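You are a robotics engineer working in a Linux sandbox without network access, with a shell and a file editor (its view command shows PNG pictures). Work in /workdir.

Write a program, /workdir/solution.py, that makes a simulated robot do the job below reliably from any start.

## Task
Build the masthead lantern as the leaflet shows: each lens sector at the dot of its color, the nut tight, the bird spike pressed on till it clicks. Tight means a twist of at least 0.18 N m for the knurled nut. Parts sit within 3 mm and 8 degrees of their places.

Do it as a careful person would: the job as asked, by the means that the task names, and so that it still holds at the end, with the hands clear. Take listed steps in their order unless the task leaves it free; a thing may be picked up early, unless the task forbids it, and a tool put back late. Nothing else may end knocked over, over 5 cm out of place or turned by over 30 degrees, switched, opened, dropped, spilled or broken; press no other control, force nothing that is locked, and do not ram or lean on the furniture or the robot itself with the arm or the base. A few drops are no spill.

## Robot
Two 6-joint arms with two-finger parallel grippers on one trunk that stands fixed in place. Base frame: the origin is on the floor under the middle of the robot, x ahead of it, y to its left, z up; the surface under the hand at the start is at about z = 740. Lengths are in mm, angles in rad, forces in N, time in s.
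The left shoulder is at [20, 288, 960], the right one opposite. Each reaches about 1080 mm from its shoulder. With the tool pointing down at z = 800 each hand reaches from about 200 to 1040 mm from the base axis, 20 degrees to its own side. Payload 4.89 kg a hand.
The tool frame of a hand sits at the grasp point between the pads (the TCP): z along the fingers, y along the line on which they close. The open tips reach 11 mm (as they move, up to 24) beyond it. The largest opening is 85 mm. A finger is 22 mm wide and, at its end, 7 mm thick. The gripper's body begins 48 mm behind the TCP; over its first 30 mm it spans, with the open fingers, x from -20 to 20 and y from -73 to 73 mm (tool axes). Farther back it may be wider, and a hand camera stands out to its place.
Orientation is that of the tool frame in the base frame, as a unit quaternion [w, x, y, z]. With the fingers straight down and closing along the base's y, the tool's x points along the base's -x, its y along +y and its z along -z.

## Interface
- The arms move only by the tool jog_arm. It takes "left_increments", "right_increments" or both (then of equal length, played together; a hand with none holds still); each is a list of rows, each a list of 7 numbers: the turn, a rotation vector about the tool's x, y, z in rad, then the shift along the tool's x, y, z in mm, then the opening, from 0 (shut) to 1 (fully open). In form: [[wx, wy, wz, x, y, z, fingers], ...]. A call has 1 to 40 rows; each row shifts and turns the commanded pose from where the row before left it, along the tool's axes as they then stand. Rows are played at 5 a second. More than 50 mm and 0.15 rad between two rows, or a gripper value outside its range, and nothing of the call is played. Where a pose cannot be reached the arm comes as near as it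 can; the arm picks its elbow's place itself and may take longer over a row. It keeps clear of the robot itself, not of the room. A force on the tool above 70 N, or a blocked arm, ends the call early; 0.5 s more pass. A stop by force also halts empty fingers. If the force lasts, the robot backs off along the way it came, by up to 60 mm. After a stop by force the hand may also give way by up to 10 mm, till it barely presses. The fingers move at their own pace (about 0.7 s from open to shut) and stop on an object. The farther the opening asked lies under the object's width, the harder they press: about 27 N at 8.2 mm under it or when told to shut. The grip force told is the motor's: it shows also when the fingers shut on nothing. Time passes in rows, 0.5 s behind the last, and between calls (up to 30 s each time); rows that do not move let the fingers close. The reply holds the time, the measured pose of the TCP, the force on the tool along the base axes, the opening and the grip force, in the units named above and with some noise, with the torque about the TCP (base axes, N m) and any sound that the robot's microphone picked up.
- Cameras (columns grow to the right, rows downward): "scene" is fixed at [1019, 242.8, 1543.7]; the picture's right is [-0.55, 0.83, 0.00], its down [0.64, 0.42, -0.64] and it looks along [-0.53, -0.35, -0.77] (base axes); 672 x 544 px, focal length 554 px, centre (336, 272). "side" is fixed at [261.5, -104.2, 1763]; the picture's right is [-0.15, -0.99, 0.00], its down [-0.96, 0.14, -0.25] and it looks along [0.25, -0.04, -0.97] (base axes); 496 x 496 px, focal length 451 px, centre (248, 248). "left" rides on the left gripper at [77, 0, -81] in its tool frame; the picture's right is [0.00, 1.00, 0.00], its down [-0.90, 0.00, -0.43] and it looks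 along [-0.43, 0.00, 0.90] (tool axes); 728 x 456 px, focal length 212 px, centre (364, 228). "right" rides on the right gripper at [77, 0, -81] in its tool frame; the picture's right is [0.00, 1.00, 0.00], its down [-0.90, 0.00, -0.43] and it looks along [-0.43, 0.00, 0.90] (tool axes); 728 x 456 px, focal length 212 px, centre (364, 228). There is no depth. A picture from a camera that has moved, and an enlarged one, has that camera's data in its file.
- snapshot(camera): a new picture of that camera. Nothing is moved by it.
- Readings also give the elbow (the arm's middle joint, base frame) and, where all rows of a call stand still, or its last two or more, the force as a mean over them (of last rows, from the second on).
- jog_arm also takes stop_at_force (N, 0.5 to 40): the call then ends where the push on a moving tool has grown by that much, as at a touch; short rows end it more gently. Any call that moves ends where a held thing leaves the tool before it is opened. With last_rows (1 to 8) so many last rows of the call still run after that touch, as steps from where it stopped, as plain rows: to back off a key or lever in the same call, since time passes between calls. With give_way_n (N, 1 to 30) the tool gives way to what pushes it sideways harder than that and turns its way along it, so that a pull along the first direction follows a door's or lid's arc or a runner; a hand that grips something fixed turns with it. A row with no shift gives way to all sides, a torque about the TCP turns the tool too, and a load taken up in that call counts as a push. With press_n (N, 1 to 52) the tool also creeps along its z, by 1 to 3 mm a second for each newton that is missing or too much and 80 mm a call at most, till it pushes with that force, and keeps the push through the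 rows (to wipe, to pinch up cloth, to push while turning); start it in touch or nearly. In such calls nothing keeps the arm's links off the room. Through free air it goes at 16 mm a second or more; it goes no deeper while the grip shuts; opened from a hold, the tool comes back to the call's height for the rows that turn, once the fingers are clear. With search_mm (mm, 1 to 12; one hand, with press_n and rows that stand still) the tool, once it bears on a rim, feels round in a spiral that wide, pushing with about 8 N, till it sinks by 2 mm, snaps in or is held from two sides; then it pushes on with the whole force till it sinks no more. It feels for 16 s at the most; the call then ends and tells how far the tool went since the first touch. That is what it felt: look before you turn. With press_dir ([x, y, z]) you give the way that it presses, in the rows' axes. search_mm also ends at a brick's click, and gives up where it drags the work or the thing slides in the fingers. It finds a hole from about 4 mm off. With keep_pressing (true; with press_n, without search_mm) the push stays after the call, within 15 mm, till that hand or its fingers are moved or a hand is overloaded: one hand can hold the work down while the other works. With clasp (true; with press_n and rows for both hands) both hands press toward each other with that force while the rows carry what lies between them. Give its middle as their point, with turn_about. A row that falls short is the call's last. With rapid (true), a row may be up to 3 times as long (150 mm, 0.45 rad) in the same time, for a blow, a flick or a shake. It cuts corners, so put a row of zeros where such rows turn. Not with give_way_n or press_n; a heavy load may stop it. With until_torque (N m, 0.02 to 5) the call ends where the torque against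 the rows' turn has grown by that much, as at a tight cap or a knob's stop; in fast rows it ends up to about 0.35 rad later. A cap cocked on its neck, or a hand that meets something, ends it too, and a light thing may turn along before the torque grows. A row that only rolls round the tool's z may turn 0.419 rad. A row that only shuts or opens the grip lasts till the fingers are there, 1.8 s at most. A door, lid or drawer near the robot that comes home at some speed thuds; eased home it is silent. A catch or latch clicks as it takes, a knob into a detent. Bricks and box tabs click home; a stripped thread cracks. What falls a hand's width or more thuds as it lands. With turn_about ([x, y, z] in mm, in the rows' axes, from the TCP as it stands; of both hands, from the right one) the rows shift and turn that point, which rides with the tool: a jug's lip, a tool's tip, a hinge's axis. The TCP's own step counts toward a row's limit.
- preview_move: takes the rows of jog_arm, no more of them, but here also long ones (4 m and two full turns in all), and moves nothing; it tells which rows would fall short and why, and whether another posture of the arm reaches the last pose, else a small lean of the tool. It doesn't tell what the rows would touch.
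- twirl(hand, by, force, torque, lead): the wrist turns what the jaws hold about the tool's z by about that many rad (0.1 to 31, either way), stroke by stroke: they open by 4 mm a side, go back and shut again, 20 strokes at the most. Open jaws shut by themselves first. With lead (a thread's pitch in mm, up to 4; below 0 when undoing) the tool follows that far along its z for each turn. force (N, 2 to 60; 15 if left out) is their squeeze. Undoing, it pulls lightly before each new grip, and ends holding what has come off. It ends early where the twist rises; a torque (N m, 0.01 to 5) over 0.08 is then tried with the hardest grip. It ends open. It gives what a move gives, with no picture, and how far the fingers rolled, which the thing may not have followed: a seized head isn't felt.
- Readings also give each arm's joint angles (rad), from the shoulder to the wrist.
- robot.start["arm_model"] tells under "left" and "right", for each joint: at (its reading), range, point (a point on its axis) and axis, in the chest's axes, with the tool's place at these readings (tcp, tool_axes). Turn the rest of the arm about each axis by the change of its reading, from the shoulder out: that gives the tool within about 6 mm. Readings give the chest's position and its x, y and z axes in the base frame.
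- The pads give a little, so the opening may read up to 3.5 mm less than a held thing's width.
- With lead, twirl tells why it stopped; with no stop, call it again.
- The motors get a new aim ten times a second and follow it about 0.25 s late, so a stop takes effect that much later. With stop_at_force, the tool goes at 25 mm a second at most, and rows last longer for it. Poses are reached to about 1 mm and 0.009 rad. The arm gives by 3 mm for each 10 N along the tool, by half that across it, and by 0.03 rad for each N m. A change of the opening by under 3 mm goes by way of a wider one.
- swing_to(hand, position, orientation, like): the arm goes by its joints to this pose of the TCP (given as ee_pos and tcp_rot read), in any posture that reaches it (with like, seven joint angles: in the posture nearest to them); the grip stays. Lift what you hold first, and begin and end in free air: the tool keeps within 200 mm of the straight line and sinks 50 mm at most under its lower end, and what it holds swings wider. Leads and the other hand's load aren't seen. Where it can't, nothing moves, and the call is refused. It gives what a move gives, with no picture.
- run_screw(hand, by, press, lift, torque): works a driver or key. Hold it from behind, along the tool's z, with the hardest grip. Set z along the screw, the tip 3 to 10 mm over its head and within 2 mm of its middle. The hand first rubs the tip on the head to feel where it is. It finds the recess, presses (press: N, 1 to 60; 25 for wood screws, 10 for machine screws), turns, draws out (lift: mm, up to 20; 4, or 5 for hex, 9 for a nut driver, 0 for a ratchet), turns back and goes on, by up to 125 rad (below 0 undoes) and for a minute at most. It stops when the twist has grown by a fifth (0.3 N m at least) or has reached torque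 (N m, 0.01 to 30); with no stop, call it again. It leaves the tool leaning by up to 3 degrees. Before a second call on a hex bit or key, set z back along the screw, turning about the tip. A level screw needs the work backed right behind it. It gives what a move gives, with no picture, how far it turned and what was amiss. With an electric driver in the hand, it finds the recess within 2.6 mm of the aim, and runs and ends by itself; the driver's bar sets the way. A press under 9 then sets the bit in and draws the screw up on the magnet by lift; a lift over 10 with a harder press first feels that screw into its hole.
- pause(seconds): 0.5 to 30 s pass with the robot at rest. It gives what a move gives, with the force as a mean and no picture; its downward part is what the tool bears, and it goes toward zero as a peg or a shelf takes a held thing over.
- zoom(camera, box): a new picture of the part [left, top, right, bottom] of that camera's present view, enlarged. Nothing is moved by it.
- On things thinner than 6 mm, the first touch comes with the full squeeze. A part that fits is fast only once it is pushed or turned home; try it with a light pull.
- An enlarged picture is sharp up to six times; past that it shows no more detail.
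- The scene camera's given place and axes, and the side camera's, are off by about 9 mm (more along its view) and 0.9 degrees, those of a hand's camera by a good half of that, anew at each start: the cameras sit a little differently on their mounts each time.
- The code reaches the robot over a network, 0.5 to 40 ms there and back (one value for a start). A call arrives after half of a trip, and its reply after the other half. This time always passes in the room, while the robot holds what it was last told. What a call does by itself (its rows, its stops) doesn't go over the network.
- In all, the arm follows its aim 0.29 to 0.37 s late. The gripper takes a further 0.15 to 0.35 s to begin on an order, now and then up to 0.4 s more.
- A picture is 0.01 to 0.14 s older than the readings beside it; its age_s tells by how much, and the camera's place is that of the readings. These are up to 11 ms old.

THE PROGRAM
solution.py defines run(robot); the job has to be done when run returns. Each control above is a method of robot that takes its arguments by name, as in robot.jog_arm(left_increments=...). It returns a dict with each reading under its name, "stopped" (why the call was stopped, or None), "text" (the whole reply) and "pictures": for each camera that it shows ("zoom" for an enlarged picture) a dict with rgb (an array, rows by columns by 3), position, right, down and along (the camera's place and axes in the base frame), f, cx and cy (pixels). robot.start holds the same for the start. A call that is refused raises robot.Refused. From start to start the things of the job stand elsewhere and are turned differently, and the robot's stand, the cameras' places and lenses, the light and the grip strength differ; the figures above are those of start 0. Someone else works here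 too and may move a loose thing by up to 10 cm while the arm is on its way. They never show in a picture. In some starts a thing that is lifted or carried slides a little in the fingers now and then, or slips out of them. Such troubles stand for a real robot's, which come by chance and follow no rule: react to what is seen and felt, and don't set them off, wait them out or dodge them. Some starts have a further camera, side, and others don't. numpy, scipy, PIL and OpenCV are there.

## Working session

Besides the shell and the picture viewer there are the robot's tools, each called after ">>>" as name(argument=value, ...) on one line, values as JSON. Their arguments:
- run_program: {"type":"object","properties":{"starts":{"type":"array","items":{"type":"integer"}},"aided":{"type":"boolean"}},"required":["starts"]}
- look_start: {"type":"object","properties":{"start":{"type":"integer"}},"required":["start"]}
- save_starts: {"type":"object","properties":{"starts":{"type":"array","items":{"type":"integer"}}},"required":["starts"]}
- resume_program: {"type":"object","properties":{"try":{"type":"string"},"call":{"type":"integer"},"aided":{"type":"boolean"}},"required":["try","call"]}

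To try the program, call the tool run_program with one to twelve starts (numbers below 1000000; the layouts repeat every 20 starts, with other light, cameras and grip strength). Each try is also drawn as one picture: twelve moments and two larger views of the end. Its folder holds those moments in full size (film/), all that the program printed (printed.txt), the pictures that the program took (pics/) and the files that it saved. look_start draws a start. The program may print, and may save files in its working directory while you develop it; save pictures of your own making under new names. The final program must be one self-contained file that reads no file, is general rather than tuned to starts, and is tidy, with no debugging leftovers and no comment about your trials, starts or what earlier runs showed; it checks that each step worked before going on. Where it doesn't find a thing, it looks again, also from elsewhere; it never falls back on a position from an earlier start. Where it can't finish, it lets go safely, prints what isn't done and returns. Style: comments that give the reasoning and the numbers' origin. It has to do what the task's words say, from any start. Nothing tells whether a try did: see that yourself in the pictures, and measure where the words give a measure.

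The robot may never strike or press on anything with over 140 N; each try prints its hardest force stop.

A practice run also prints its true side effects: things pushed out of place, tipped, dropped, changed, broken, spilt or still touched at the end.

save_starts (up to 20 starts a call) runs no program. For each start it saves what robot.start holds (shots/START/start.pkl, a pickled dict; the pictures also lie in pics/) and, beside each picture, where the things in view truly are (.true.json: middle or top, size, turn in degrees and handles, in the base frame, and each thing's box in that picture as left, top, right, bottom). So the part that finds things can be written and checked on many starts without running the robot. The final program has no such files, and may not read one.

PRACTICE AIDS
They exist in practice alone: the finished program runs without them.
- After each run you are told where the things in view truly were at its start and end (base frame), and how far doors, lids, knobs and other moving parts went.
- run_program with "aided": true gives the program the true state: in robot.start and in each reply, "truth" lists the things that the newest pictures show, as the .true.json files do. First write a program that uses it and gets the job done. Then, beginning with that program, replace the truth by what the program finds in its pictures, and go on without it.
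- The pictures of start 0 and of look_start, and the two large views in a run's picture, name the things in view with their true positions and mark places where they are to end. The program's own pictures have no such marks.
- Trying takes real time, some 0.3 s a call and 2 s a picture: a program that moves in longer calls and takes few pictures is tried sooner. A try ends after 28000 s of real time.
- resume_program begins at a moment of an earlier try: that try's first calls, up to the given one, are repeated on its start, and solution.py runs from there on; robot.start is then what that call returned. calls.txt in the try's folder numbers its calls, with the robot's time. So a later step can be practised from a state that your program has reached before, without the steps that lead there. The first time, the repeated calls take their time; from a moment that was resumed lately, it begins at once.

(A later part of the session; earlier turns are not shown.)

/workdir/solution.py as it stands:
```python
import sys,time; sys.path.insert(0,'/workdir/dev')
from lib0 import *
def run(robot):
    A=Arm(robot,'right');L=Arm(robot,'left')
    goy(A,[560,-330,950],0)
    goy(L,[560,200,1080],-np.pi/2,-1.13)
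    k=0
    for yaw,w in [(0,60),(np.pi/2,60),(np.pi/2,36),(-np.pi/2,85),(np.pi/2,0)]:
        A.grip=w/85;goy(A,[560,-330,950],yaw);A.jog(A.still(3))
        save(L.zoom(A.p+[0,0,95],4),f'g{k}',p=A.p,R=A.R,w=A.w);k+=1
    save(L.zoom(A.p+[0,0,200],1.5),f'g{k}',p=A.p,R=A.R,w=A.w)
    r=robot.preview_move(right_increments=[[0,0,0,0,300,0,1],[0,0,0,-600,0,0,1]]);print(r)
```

View /workdir/v/a.png

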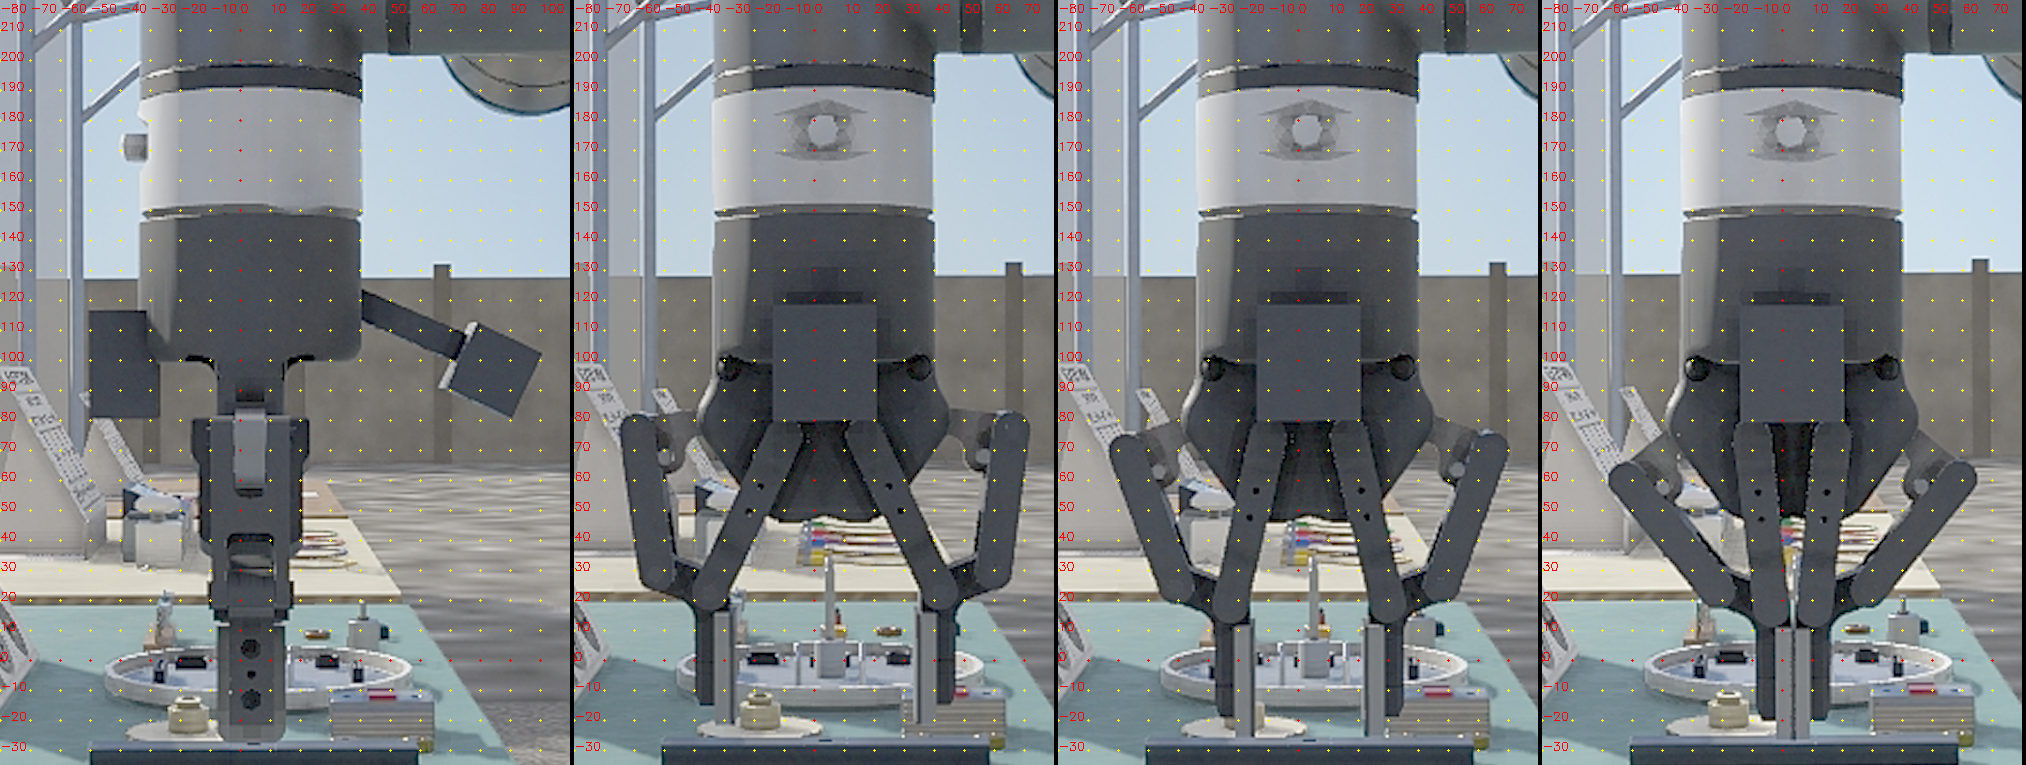

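```bash
cd /workdir; ls; ls dev runs; cat dev/lib0.py; cat dev/cal0.py
```

```text
dev
pics
runs
shots
solution.py
start0
v
dev:
__pycache__
cal0.py
lib0.py
mont.py
ortho.py

runs:
002_start9
003_start9
004_start0
005_start0
006_start0
007_start0
008_start0
009_start0
010_start0
011_start0
012_start0
013_start0
014_start20
014_start40
015_start0
import numpy as np, pickle
from scipy.spatial.transform import Rotation as Rot
from PIL import Image
def quat2R(q): return Rot.from_quat([q[1],q[2],q[3],q[0]]).as_matrix()
def Rz(a): return Rot.from_rotvec([0,0,a]).as_matrix()
DOWN=np.diag([-1.,1,-1])
def down(yaw,tilt=0): return Rz(yaw)@DOWN@Rot.from_rotvec([0,tilt,0]).as_matrix()
def proj(pic,P):
    d=np.asarray(P,float)-pic['position']
    z=d@pic['along']
    return np.stack([pic['cx']+pic['f']*(d@pic['right'])/z,pic['cy']+pic['f']*(d@pic['down'])/z],-1)
class Arm:
    def __init__(s,robot,side):
        s.r=robot;s.side=side;s.take(robot.start);s.grip=1.0
        s.cp=s.p.copy();s.cR=s.R.copy()
    def take(s,r):
        s.last=r
        if s.side+'_ee_pos' in r:
            s.p=np.array(r[s.side+'_ee_pos'],float);s.R=quat2R(r[s.side+'_tcp_rot'])
            s.F=np.array(r[s.side+'_force']);s.w=r[s.side+'_width'];s.T=np.array(r[s.side+'_torque'])
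        return r
    def rows(s,p,R,step=40,astep=.14,n=None):
        p=np.asarray(p,float)
        rv=Rot.from_matrix(s.cR.T@R).as_rotvec()
        n=n or max(1,int(np.ceil(max(np.linalg.norm(p-s.cp)/step,np.linalg.norm(rv)/astep))))
        out=[];Rc=s.cR;d=(p-s.cp)/n
        for i in range(n):
            out.append([*(rv/n),*(Rc.T@d),s.grip]);Rc=Rc@Rot.from_rotvec(rv/n).as_matrix()
        s.cp=p.copy();s.cR=R.copy()
        return [[float(x) for x in r] for r in out]
    def jog(s,rows,**k):
        for i in range(0,len(rows),40):
            r=s.take(s.r.jog_arm(**{s.side+'_increments':rows[i:i+40]},**k))
        if np.linalg.norm(s.p-s.cp)>4 or r['stopped'] or Rot.from_matrix(s.R@s.cR.T).magnitude()>.03:
            if not r['stopped']: print('SHORT',s.side,s.err())
            s.sync()
        return r
    def still(s,n=1): return [[0,0,0,0,0,0,s.grip]]*n
    def go(s,p,R=None,step=40,hold=0,**k):
        r=s.jog(s.rows(p,s.cR if R is None else R,step)+s.still(hold),**k)
        return r
    def err(s): return np.round(s.p-s.cp,2),np.round(Rot.from_matrix(s.R@s.cR.T).as_rotvec(),4)
    def sync(s): s.cp=s.p.copy();s.cR=s.R.copy()
    def snap(s): 
        r=s.take(s.r.snapshot(camera=s.side));s.pic=r['pictures'][s.side];return s.pic
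    def cam(s):
        ax=np.array([[0,1,0],[-.903,0,-.4297],[-.4297,0,.903]])
        return dict(position=s.p+s.R@[77.2,0,-81.4],right=s.R@ax[0],down=s.R@ax[1],along=s.R@ax[2],f=212,cx=364,cy=228)
    def zoom(s,P,z=4):
        u=proj(s.cam(),P);w,h=364/z,228/z
        u=np.clip(u,[w,h],[728-w,456-h])
        r=s.take(s.r.zoom(camera=s.side,box=[float(u[0]-w),float(u[1]-h),float(u[0]+w),float(u[1]+h)]))
        return r['pictures']['zoom']
def save(pic,name,**k):
    Image.fromarray(pic['rgb']).save(name+'.png');pickle.dump(dict(pic,**k),open(name+'.pkl','wb'))
def tip(w):
    sa=-0.092+w/2/57.15
    return 24.3-57.15*(1-np.sqrt(1-sa*sa))
def settle(A,p,R=None,tol=.15,n=4,verbose=False):
    p=np.array(p,float);R=A.cR.copy() if R is None else R
    A.go(p,R,hold=1)
    for i in range(n):
        e=p-A.p;er=R@A.R.T
        if verbose: print('  settle',np.round(e,2),np.round(Rot.from_matrix(er).as_rotvec(),4))
        if np.linalg.norm(e)<tol and Rot.from_matrix(er).magnitude()<.004:break
        A.go(A.cp+e,er@A.cR,hold=1)
def grip(A,w,n=4):
    A.grip=float(np.clip(w/85,0,1));return A.jog(A.still(n))
def short(A):
    r=A.last
    return f"t{r.get('t')} p{A.p} F{A.F} T{A.T} w{A.w} gf{r.get(A.side+'_finger_force')} "+' '.join(l for l in r['text'].split('\n') if not l.startswith(('left','right','chest','t:')))[:130]
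def thing(r,name,k=0):
    l=[t for t in r['truth'] if name in t['name']]
    return {a:b for a,b in l[k].items() if a in('centre','yaw','tilt','foot_top_z')} if len(l)>k else None
def wrap(a): return (a+np.pi)%(2*np.pi)-np.pi
def yawtilt(R):
    yaw=np.arctan2(-R[0,1],R[1,1]); M=(Rz(yaw)@DOWN).T@R
    return yaw,np.arctan2(M[0,2],M[2,2])
def azim(A,p):
    s=1 if A.side=='left' else -1
    d=np.array(p[:2])-[60,420*s]
    return np.arctan2(d[1],d[0])+s*np.arcsin(127/np.linalg.norm(d))
def goy(A,p,yaw,tilt=0,step=40):
    p=np.array(p,float);y0,t0=yawtilt(A.cR);p0=A.cp.copy()
    a0=azim(A,p0-A.cR[:,2]*242);a1=azim(A,p-down(yaw,tilt)[:,2]*242)
    y0=a0+wrap(y0-a0);yaw=a1+wrap(yaw-a1)
    n=int(max(1,np.ceil(np.linalg.norm(p-p0)/step),np.ceil(np.hypot(yaw-y0,tilt-t0)/.14)))
    rows=[]
    for f in np.arange(1,n+1)/n: rows+=A.rows(p0+(p-p0)*f,down(y0+(yaw-y0)*f,t0+(tilt-t0)*f),n=1)
    return A.jog(rows)
import sys; sys.path.insert(0,'/workdir/dev')
from lib0 import *
import cv2,glob
from scipy.optimize import least_squares
from scipy import ndimage as ndi
def fix(p,x):
    C=np.array([p['right'],p['down'],p['along']]).T
    u,_,v=np.linalg.svd(C);C=u@v
    C2=C@Rot.from_rotvec(x[3:6]).as_matrix()
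    return dict(p,position=p['position']+C@x[:3],right=C2[:,0],down=C2[:,1],along=C2[:,2])
pics=[pickle.load(open(f,'rb')) for f in sorted(glob.glob('runs/004_start0/p*.pkl'))]
S=728/660
g={0:[(243,73),(449,215),(243,345)],1:[(264,103),(424,212),(262,316)],2:[(430,150),None,(194,140)],3:[(198,265),(303,67),(420,275)],4:[(269,106),(420,193),None],5:[(411,155),None,(222,146)],6:[None,(311,94),None],8:[(245,86),(443,140),None],10:[(264,85),(436,139),None]}
obs=[]
for k,l in g.items():
    im=pics[k]['rgb'].astype(float)
    for j,u in enumerate(l):
        if u is None: continue
        u=(np.array(u)*S).astype(int)
        ch=[im[...,0]-im[...,1],im[...,1]-im[...,0],im.min(2)][j]
        m=ch>[25,12,90][j]
        lab,_=ndi.label(m);m=ndi.binary_fill_holes(lab==lab[u[1],u[0]])
        c=np.array(ndi.center_of_mass(m))[::-1]+.5
        obs.append((k,j,c))
def res(x):
    return np.concatenate([proj(fix(pics[k],x),x[6+3*j:9+3*j])-c for k,j,c in obs]+[x[:3]/10,x[3:6]/.02])
x0=np.r_[np.zeros(6),np.tile([440,-131,745],3)]
s=least_squares(res,x0,x_scale=np.r_[1,1,1,.01,.01,.01,np.ones(9)])
x=s.x
if __name__=='__main__':
    np.set_printoptions(precision=3,suppress=True)
    print(x[:6],x[6:].reshape(3,3));print(s.fun[:-6].reshape(-1,2).T)
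    D=x[6:].reshape(3,3)
    c=np.linalg.solve(2*(D[1:,:2]-D[0,:2]),(D[1:,:2]**2).sum(1)-(D[0,:2]**2).sum());print(c,np.linalg.norm(D[:,:2]-c,axis=1),np.degrees(np.arctan2(*(D[:,:2]-c).T[::-1])))
    for p in pics: 
        C=np.array([p['right'],p['down'],p['along']]).T
        print(p['R'].T@(p['position']-p['p']),(p['R'].T@C)[:,2])
```

```bash
cd /workdir; cat runs/013_start0/solution.py; cat dev/mont.py; cat dev/ortho.py; python -c "
import pickle
s=pickle.load(open('shots/0/start.pkl','rb'))
print(s.keys()); print(s['arm_model'])"
```

```text
import sys; sys.path.insert(0,'/workdir/dev')
from lib0 import *
u=lambda a:np.array([np.cos(a),np.sin(a),0])
def run(robot):
    A=Arm(robot,'right');L=Arm(robot,'left')
    b=np.array([439.8,-130.8,740])
    goy(L,[450,520,1000],0)
    def find(name,k=0):
        t=thing(robot.start,name,k);c=np.array(t['centre'])
        A.go([A.cp[0],A.cp[1],950]);goy(A,[c[0],c[1],950],0)
        A.snap();l=[x for x in A.last['truth'] if name in x['name']]
        t2=min(l,key=lambda x:np.linalg.norm(x['centre']-c))
        if t2['centre']!=t['centre']: print('MOVED',t,t2)
        return t2
    def disc(name,k,dia,tz,seat):
        A.grip=(dia+16)/85
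        c=np.array(find(name,k)['centre']);zb=tz+tip(dia);A.go([c[0],c[1],950])
        settle(A,[c[0],c[1],740+zb+40],n=1)
        settle(A,[c[0],c[1],740+zb],n=1)
        grip(A,0);print(name,short(A))
        A.go([c[0],c[1],940]);A.go([b[0],b[1],940])
        settle(A,b+[0,0,134+zb+5],n=2);save(A.zoom(A.p-[0,0,20],3),name+'1')
        if name=='nut':
            A.go(A.cp-[0,0,26],stop_at_force=4,hold=2);print(short(A),A.p[2]-740-zb);return
        for i in range(3):
            A.go([A.cp[0],A.cp[1],max(740+90,740+zb+seat-2)],stop_at_force=5,hold=2);print(short(A)[:90],A.p[2]-740-zb)
            if not A.last['stopped']:break
        grip(A,dia+10)
        A.go(A.cp+[0,0,100]);r=robot.snapshot(camera='right');print(thing(r,name,k),thing(r,'base'))
    disc('driver',0,30,12,10);disc('lamp',1,20,12,32)
    for name,dot,half,w,rc,sg in [('red',-154.75,6,41,15.2,1),('green',92.75,6,41,15.2,1),('white',-31,8,47,10.9,1)]:
        t=find(name);c=np.array(t['centre']);a=np.radians(t['yaw'])
        ax=c+u(a)*(half-25.6)
        g=ax+u(a)*rc+[0,0,22-6]
        th=-sg*np.radians(15)
        yaw=a+(np.pi if sg>0 else 0)
        R=down(yaw,th)
        off=-R@[0,0,tip(w)]
        A.grip=(w+14)/85
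        goy(A,[*(g+off)[:2],950],yaw,th)
        settle(A,g+off+[0,0,25],n=1);A.snap();print('at',name,thing(A.last,name))
        settle(A,g+off,n=1)
        grip(A,0);print(short(A));A.go([A.cp[0],A.cp[1],950]);A.snap();print('lifted',thing(A.last,name))
        a=np.radians(dot);yaw=a+(np.pi if sg>0 else 0);R=down(yaw,th)
        off=-R@[0,0,tip(w)]
        tgt=b+u(a)*(rc+.5)+off+[0,0,38]
        goy(A,[tgt[0],tgt[1],950],yaw,th)
        settle(A,tgt+[0,0,64],n=2);save(A.zoom(A.p+R[:,2]*20-[0,0,25],4),name+'2')
        A.go(A.cp-[0,0,36],stop_at_force=5,hold=2)
        A.go(A.cp-[0,0,12],stop_at_force=4,hold=2);print(name, 'bottom',A.p[2]-tgt[2])
        grip(A,A.w+8)
        A.go(A.cp-R[:,2]*25);A.go(A.cp+[0,0,80]);r=robot.snapshot(camera='right');print(thing(r,name),thing(r,'base'))
    disc('deck',0,58,4,55);disc('lamp',0,20,12,74);disc('anchor',0,52,18,69);disc('hood',0,58,4,97);disc('nut',0,26,2,111)

    def msg(): return [l for l in A.last['text'].split('\n') if not l.startswith(('left','right','chest','t:'))]
    def st():
        r=robot.snapshot(camera='right');print('   ',thing(r,'nut'),thing(r,'base'),thing(r,'spike'));return r
    st()
    for i in range(3):
        A.take(robot.twirl(hand='right',by=20,lead=1.0,force=15));A.sync();print(short(A)[:70],msg());st()
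        if A.last['stopped']: break
    A.grip=36/85
    goy(A,A.p,1.5);settle(A,b+[0,0,113.5+tip(26)],n=1);grip(A,0);print(short(A));st()
    for i in range(5):
        A.jog([[0,0,.1,0,0,0,0]]*3+A.still(2),press_n=15,until_torque=.3);A.sync();print(short(A)[:90],msg(),yawtilt(A.R)[0]);st()
        if abs(A.T[2])>.25 or A.last['stopped']:break
    grip(A,40);st();A.go(A.cp+[0,0,60])
    A.grip=36/85
    c=np.array(find('spike')['centre']);zb=3+tip(18)
    settle(A,[c[0],c[1],740+zb+50],n=1);save(A.zoom(c,4),'spike0');settle(A,[c[0],c[1],740+zb],n=1);grip(A,0);print(short(A))
    A.go([c[0],c[1],940]);A.go([b[0],b[1],940])
    settle(A,b+[0,0,134+zb+5],n=2);save(A.zoom(A.p-[0,0,20],4),'spike1')
    for f in (4,8,15,25):
        A.go([A.cp[0],A.cp[1],740+zb+115],stop_at_force=f,hold=2);print(short(A)[:90],A.p[2]-740-zb,msg());st()
        if 'click' in A.last['text']:break
    grip(A,36);A.go(A.cp+[0,0,60]);st()
import sys
from PIL import Image, ImageDraw
def mont(files,out,cols=3,w=None):
    ims=[Image.open(f).convert('RGB') for f in files]
    if w: ims=[i.resize((w,int(i.height*w/i.width)),Image.LANCZOS) for i in ims]
    W=max(i.width for i in ims);H=max(i.height for i in ims)
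    rows=(len(ims)+cols-1)//cols
    M=Image.new('RGB',(W*cols,H*rows))
    for k,i in enumerate(ims):
        M.paste(i,((k%cols)*W,(k//cols)*H))
        ImageDraw.Draw(M).text(((k%cols)*W+3,(k//cols)*H+3),files[k][-36:],fill=(255,255,0))
    M.save(out)
if __name__=='__main__':
    mont(sys.argv[4:],sys.argv[1],int(sys.argv[2]),int(sys.argv[3]) or None)
import cv2,numpy as np
from lib0 import proj
def ortho(p,O,ex,ey,xr,yr,s=8,gam=.55,grid=5):
    xs=np.arange(xr[0],xr[1],1/s);ys=np.arange(yr[1],yr[0],-1/s)
    P=np.array(O)+xs[None,:,None]*np.array(ex)+ys[:,None,None]*np.array(ey)
    u=(proj(p,P)-.5).astype('f4')
    im=cv2.remap(p['rgb'],u[...,0],u[...,1],cv2.INTER_CUBIC)
    im=((im/255.)**gam*255).astype('u1').copy()
    if grid:
      for x in range(int(np.ceil(xr[0]/grid))*grid,xr[1],grid):
        for y in range(int(np.ceil(yr[0]/grid))*grid,yr[1],grid):
            cv2.circle(im,(int((x-xr[0])*s),int((yr[1]-y)*s)),1,(255,255,0) if x and y else (255,0,0),-1)
      for x in range(int(np.ceil(xr[0]/10))*10,xr[1],10): cv2.putText(im,str(x),(int((x-xr[0])*s),12),0,.4,(255,0,0))
      for y in range(int(np.ceil(yr[0]/10))*10,yr[1],10): cv2.putText(im,str(y),(0,int((yr[1]-y)*s)),0,.4,(255,0,0))
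    return im
def side(p,c,xr,yr,**k):
    d=np.array(c)-p['position'];d[2]=0;d/=np.linalg.norm(d)
    return ortho(p,c,[d[1],-d[0],0],[0,0,1],xr,yr,**k)
def hcat(ims):
    H=max(i.shape[0] for i in ims)
    return np.hstack([np.pad(i,((0,H-i.shape[0]),(0,4),(0,0))) for i in ims])
dict_keys(['stopped', 'text', 't', 'left_ee_pos', 'left_tcp_rot', 'left_force', 'left_torque', 'left_width', 'left_finger_force', 'left_joint angles', 'left_elbow', 'right_ee_pos', 'right_tcp_rot', 'right_force', 'right_torque', 'right_width', 'right_finger_force', 'right_joint angles', 'right_elbow', 'chest position', 'chest axes', 'pictures', 'arm_model'])
{'left': {'at': [0.29531, 0.15533, 0.0, 1.64619, 1.80188, 1.57062, 0.29601], 'range': [[-2.96706, 2.96706], [-1.65806, 1.95477], [0.0, 0.0], [0.03491, 2.86234], [-1.15192, 4.76475], [-2.96706, 2.96706], [-3.05433, 3.05433]], 'point': [[60.0, 420.0, 0.0], [19.8, 288.0, 0.0], [19.8, 288.0, 0.0], [120.8, 394.2, 419.9], [485.9, 283.1, 330.3], [449.0, 161.6, 330.3], [544.7, 132.4, 230.3]], 'axis': [[0.0, 0.0, -1.0], [0.2911, 0.9567, 0.0], [0.0, 0.0, 0.0], [0.2911, 0.9567, 0.0], [-0.2911, -0.9567, 0.0], [0.9567, -0.2911, 0.0003], [-0.0003, 0.0003, 1.0]], 'slides': [False, False, False, False, False, False, False], 'tcp': [544.7, 132.4, 88.2], 'tool_axes': [[-1.0, -0.0006, -0.0003], [-0.0006, 1.0, -0.0003], [0.0003, -0.0003, -1.0]]}, 'right': {'at': [-0.40701, 0.02094, 0.0, 1.78425, 1.80572, 1.57027, -0.40684], 'range': [[-2.96706, 2.96706], [-1.65806, 1.95477], [0.0, 0.0], [0.03491, 2.86234], [-1.15192, 4.76475], [-2.96706, 2.96706], [-3.05433, 3.05433]], 'point': [[60.0, -420.0, 0.0], [114.6, -293.3, 0.0], [114.6, -293.3, 0.0], [71.0, -417.1, 424.9], [421.1, -568.0, 333.8], [471.4, -451.4, 333.8], [563.3, -491.0, 233.9]], 'axis': [[0.0, 0.0, 1.0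], [0.3959, 0.9183, 0.0], [0.0, 0.0, 0.0], [0.3959, 0.9183, 0.0], [-0.3959, -0.9183, 0.0], [-0.9183, 0.3959, -0.0005], [0.0006, 0.0002, -1.0]], 'slides': [False, False, False, False, False, False, False], 'tcp': [563.3, -490.9, 91.8], 'tool_axes': [[-1.0, 0.0002, -0.0006], [0.0002, 1.0, 0.0002], [0.0006, 0.0002, -1.0]]}}
```

View /workdir/start0/pics/000_scene.png

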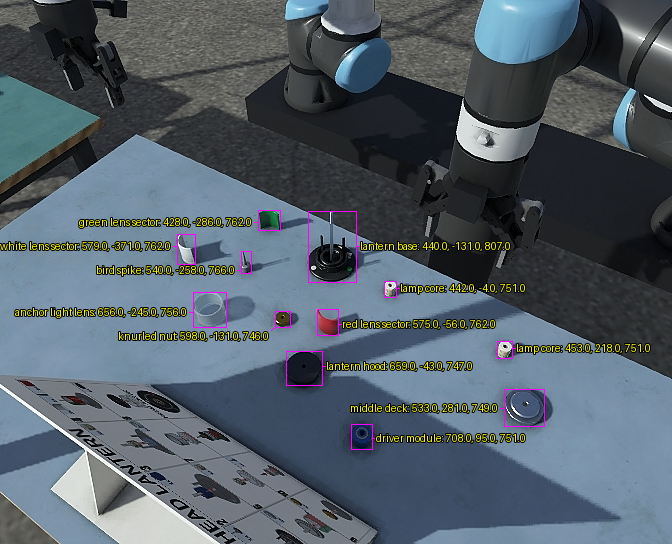

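```bash
cd /workdir; python dev/mont.py v/a.png 3 600 runs/003_start9/p0[0-9].png runs/003_start9/p1[01].png; ls runs/003_start9 shots/0 shots/0/pics; cat shots/0/pics/*scene*.true.json | head -c 1500
```

```text
runs/003_start9:
calls.txt
film
film.png
p00.pkl
p00.png
p01.pkl
p01.png
p02.pkl
p02.png
p03.pkl
p03.png
p04.pkl
p04.png
p05.pkl
p05.png
p06.pkl
p06.png
p07.pkl
p07.png
p08.pkl
p08.png
p09.pkl
p09.png
p10.pkl
p10.png
p11.pkl
p11.png
pics
printed.txt
solution.py

shots/0:
pics
start.pkl

shots/0/pics:
000_left.json
000_left.png
000_left.true.json
000_right.json
000_right.png
000_right.true.json
000_scene.json
000_scene.png
000_scene.true.json
000_side.json
000_side.png
000_side.true.json
{"time_s": 0.0, "things": [{"name": "lantern base", "centre": [440.0, -131.0, 807.0], "size": [92.0, 92.0, 134.0], "yaw": -121.0, "tilt": 0, "foot_top_z": [740.0, 874.0], "box": [308, 211, 356, 282]}, {"name": "red lens sector", "centre": [575.0, -56.0, 762.0], "size": [12.0, 41.0, 44.0], "yaw": 0.0, "tilt": 0, "foot_top_z": [740.0, 784.0], "box": [317, 309, 338, 335]}, {"name": "green lens sector", "centre": [428.0, -286.0, 762.0], "size": [12.0, 41.0, 44.0], "yaw": -151.0, "tilt": 0, "foot_top_z": [740.0, 784.0], "box": [258, 210, 280, 230]}, {"name": "white lens sector", "centre": [579.0, -371.0, 762.0], "size": [16.0, 47.0, 44.0], "yaw": -25.0, "tilt": 0, "foot_top_z": [740.0, 784.0], "box": [177, 234, 195, 264]}, {"name": "driver module", "centre": [708.0, 95.0, 751.0], "size": [30.0, 30.0, 22.0], "yaw": 16.0, "tilt": 0, "foot_top_z": [740.0, 762.0], "box": [351, 424, 372, 449]}, {"name": "lamp core", "centre": [453.0, 218.0, 751.0], "size": [20.0, 20.0, 22.0], "yaw": 71.0, "tilt": 0, "foot_top_z": [740.0, 762.0], "box": [497, 341, 512, 358]}, {"name": "lamp core", "centre":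 [442.0, -4.0, 751.0], "size": [20.0, 20.0, 22.0], "yaw": -146.0, "tilt": 0, "foot_top_z": [740.0, 762.0], "box": [384, 281, 396, 297]}, {"name": "middle deck", "centre": [533.0, 281.0, 749.0], "size": [58.0, 58.0, 19.0], "yaw": -105.0, "tilt": 0, "foot_top_z": [740.0, 759.0], "box": [504, 389, 544, 426]}, {"name": "anchor light lens", "centre": [656.0, -245.0, 756.0], "size": [52.0, 52.0, 33.0], "yaw
```

View /workdir/v/a.png

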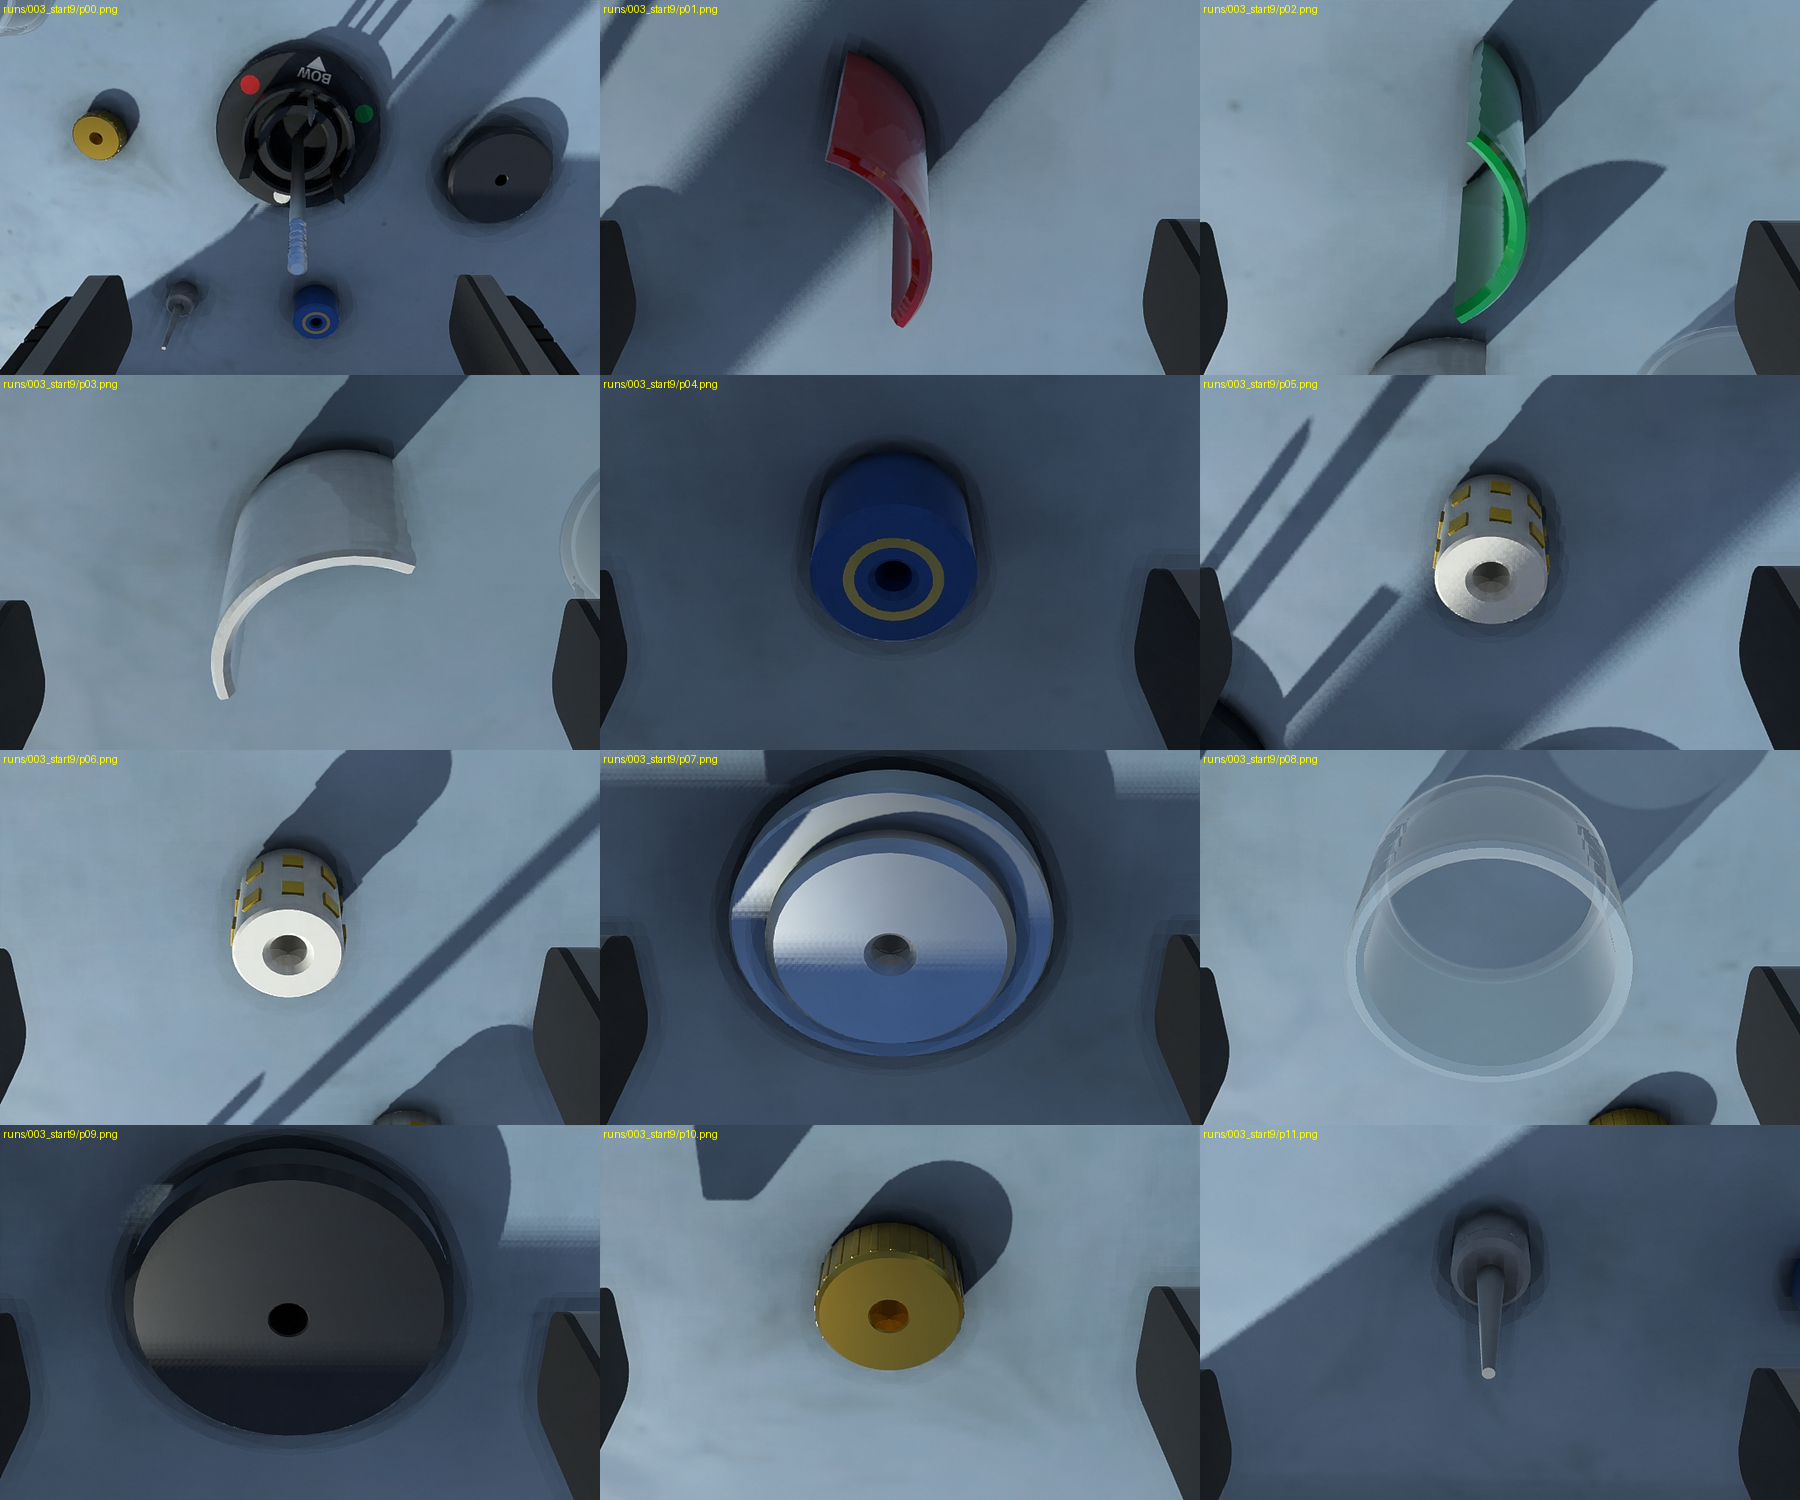

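```bash
cd /workdir; df -h . | tail -1; python - <<'E'
import pickle,json,glob,numpy as np
for s in range(20):
    st=pickle.load(open(f'shots/{s}/start.pkl','rb'))
    T={}
    for f in glob.glob(f'shots/{s}/pics/*.true.json'):
        for t in json.load(open(f))['things']: T[(t['name'],tuple(t['centre']))]=t
    T=list(T.values())
    b=[t for t in T if 'base' in t['name']]
    o=[t for t in T if not any(k in t['name'] for k in('base','sector','driver','core','deck','anchor','hood','nut','spike'))]
    b=np.array(b[0]['centre'][:2]) if b else None
    P=np.array([t['centre'][:2] for t in T if t not in o])
    D=np.linalg.norm(P[:,None]-P,axis=2)+np.eye(len(P))*1e3
    print(s,st['chest position'],b,[int(np.linalg.norm(b-[60,y])) for y in(420,-420)] if b is not None else '',len(P),int(D.min()),[(t['name'][:8],t['centre'],t['size'],t['yaw']) for t in o],st['left_ee_pos'],round(st['pictures']['left']['f']))
E
cat runs/013_start0/calls.txt | head -5; ls runs/013_start0/pics | head -6; cat runs/013_start0/pics/$(ls runs/013_start0/pics | grep json | head -1) | head -c 600
```

```text
/dev/vda        252G  1.8G   80G   3% /
0 [0.0, -0.1, 959.9] [ 440. -131.] [669, 477] 12 78 [] [544.7, 132.5, 1048.4] 212
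1 [0.0, -0.1, 960.0] [554. 111.] [582, 725] 12 76 [('leaflet', [849.0, 76.0, 873.0], [420.0, 193.0, 265.0], -99.0)] [642.5, 326.5, 987.3] 212
2 [-0.0, -0.0, 960.1] [ 455. -189.] [725, 457] 12 66 [('leaflet', [760.0, -37.0, 873.0], [420.0, 193.0, 265.0], -91.0)] [598.9, -1.6, 990.1] 212
3 [-0.0, 0.2, 960.1] [571. 155.] [575, 769] 12 70 [('leaflet', [880.0, -26.0, 873.0], [420.0, 193.0, 265.0], -89.0)] [507.8, 237.5, 1079.3] 212
4 [-0.0, 0.0, 960.2] [348.  14.] [497, 520] 12 64 [('leaflet', [703.0, -71.0, 873.0], [420.0, 193.0, 265.0], -87.0)] [649.4, 145.2, 1026.9] 212
5 [0.0, -0.1, 959.9] [508. -64.] [659, 572] 12 79 [('leaflet', [867.0, 79.0, 873.0], [420.0, 193.0, 265.0], -102.0)] [547.6, 120.7, 1087.7] 212
6 [-0.0, -0.0, 960.0] [285. 187.] [323, 647] 12 57 [('leaflet', [798.0, 205.0, 873.0], [420.0, 193.0, 265.0], -93.0)] [458.1, 384.8, 986.1] 212
7 [-0.0, 0.0, 960.3] [ 484. -179.] [733, 487] 12 52 [('leaflet', [831.0, -178.0, 873.0], [420.0, 193.0, 265.0], -95.0)] [560.0, 20.6, 1017.7] 212
8 [0.0, -0.1, 959.9] [508.  44.] [584, 644] 12 59 [('leaflet', [744.0, 131.0, 873.0], [420.0, 193.0, 265.0], -86.0)] [630.2, 350.7, 981.6] 212
9 [0.1, 0.1, 960.1] [538. -13.] [644, 627] 12 77 [('leaflet', [848.0, -41.0, 873.0], [420.0, 193.0, 265.0], -92.0)] [608.6, 221.6, 1007.8] 212
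10 [0.0, 0.1, 960.1] [625. 303.] [576, 917] 12 70 [('leaflet', [824.0, -42.0, 873.0], [420.0, 193.0, 265.0], -88.0)] [523.0, 201.7, 1054.0] 212
11 [0.0, -0.1, 960.1] [526. -40.] [654, 601] 12 75 [('leaflet', [842.0, 76.0, 873.0], [420.0, 193.0, 265.0], -82.0)] [669.1, 181.4, 990.2] 212
12 [0.2, 0.0, 960.0] [303. -25.] [507, 463] 12 76 [('leaflet', [701.0, -127.0, 873.0], [420.0, 193.0, 265.0], -87.0)] [538.8, 154.8, 982.2] 212
13 [0.0, -0.1, 960.0] [645. -71.] [763, 681] 12 68 [('leaflet', [899.0, -1.0, 873.0], [420.0, 193.0, 265.0], -80.0)] [555.8, 71.7, 1036.3] 212
14 [-0.1, 0.1, 960.0] [418. 109.] [474, 638] 12 66 [('leaflet', [760.0, -2.0, 873.0], [420.0, 193.0, 265.0], -97.0)] [581.7, 278.8, 1012.9] 212
15 [0.0, -0.0, 959.9] [581.  29.] [651, 687] 12 57 [('leaflet', [777.0, 112.0, 873.0], [420.0, 193.0, 265.0], -98.0)] [515.1, 327.7, 1007.2] 212
16 [-0.1, 0.0, 959.8] [495. 263.] [462, 809] 12 80 [('leaflet', [746.0, 33.0, 873.0], [420.0, 193.0, 265.0], -92.0)] [511.3, 410.6, 1060.7] 212
17 [0.0, -0.2, 959.8] [544. 173.] [543, 765] 12 61 [('leaflet', [770.0, -66.0, 873.0], [420.0, 193.0, 265.0], -89.0)] [595.1, 361.9, 994.3] 212
18 [0.2, -0.0, 960.0] [515. 174.] [517, 748] 12 65 [('leaflet', [761.0, 54.0, 873.0], [420.0, 193.0, 265.0], -86.0)] [531.0, 389.7, 1070.4] 212
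19 [0.0, -0.1, 960.0] [669. -20.] [751, 728] 12 58 [] [538.1, 157.8, 1074.7] 212
1 2.9 s jog_arm
2 4.1 s jog_arm
3 8.1 s jog_arm
4 8.1 s snapshot
5 8.9 s jog_arm
000_left.json
000_left.png
000_right.json
000_right.png
000_scene.json
000_scene.png
{"position": [467.5, 132.5, 1129.7], "right": [0.0011, 1.0, 0.002], "down": [0.903, -0.0019, 0.4297], "along": [0.4297, 0.0012, -0.903], "f": 212.0, "cx": 364.0, "cy": 228.0, "age_s": 0.027}
```

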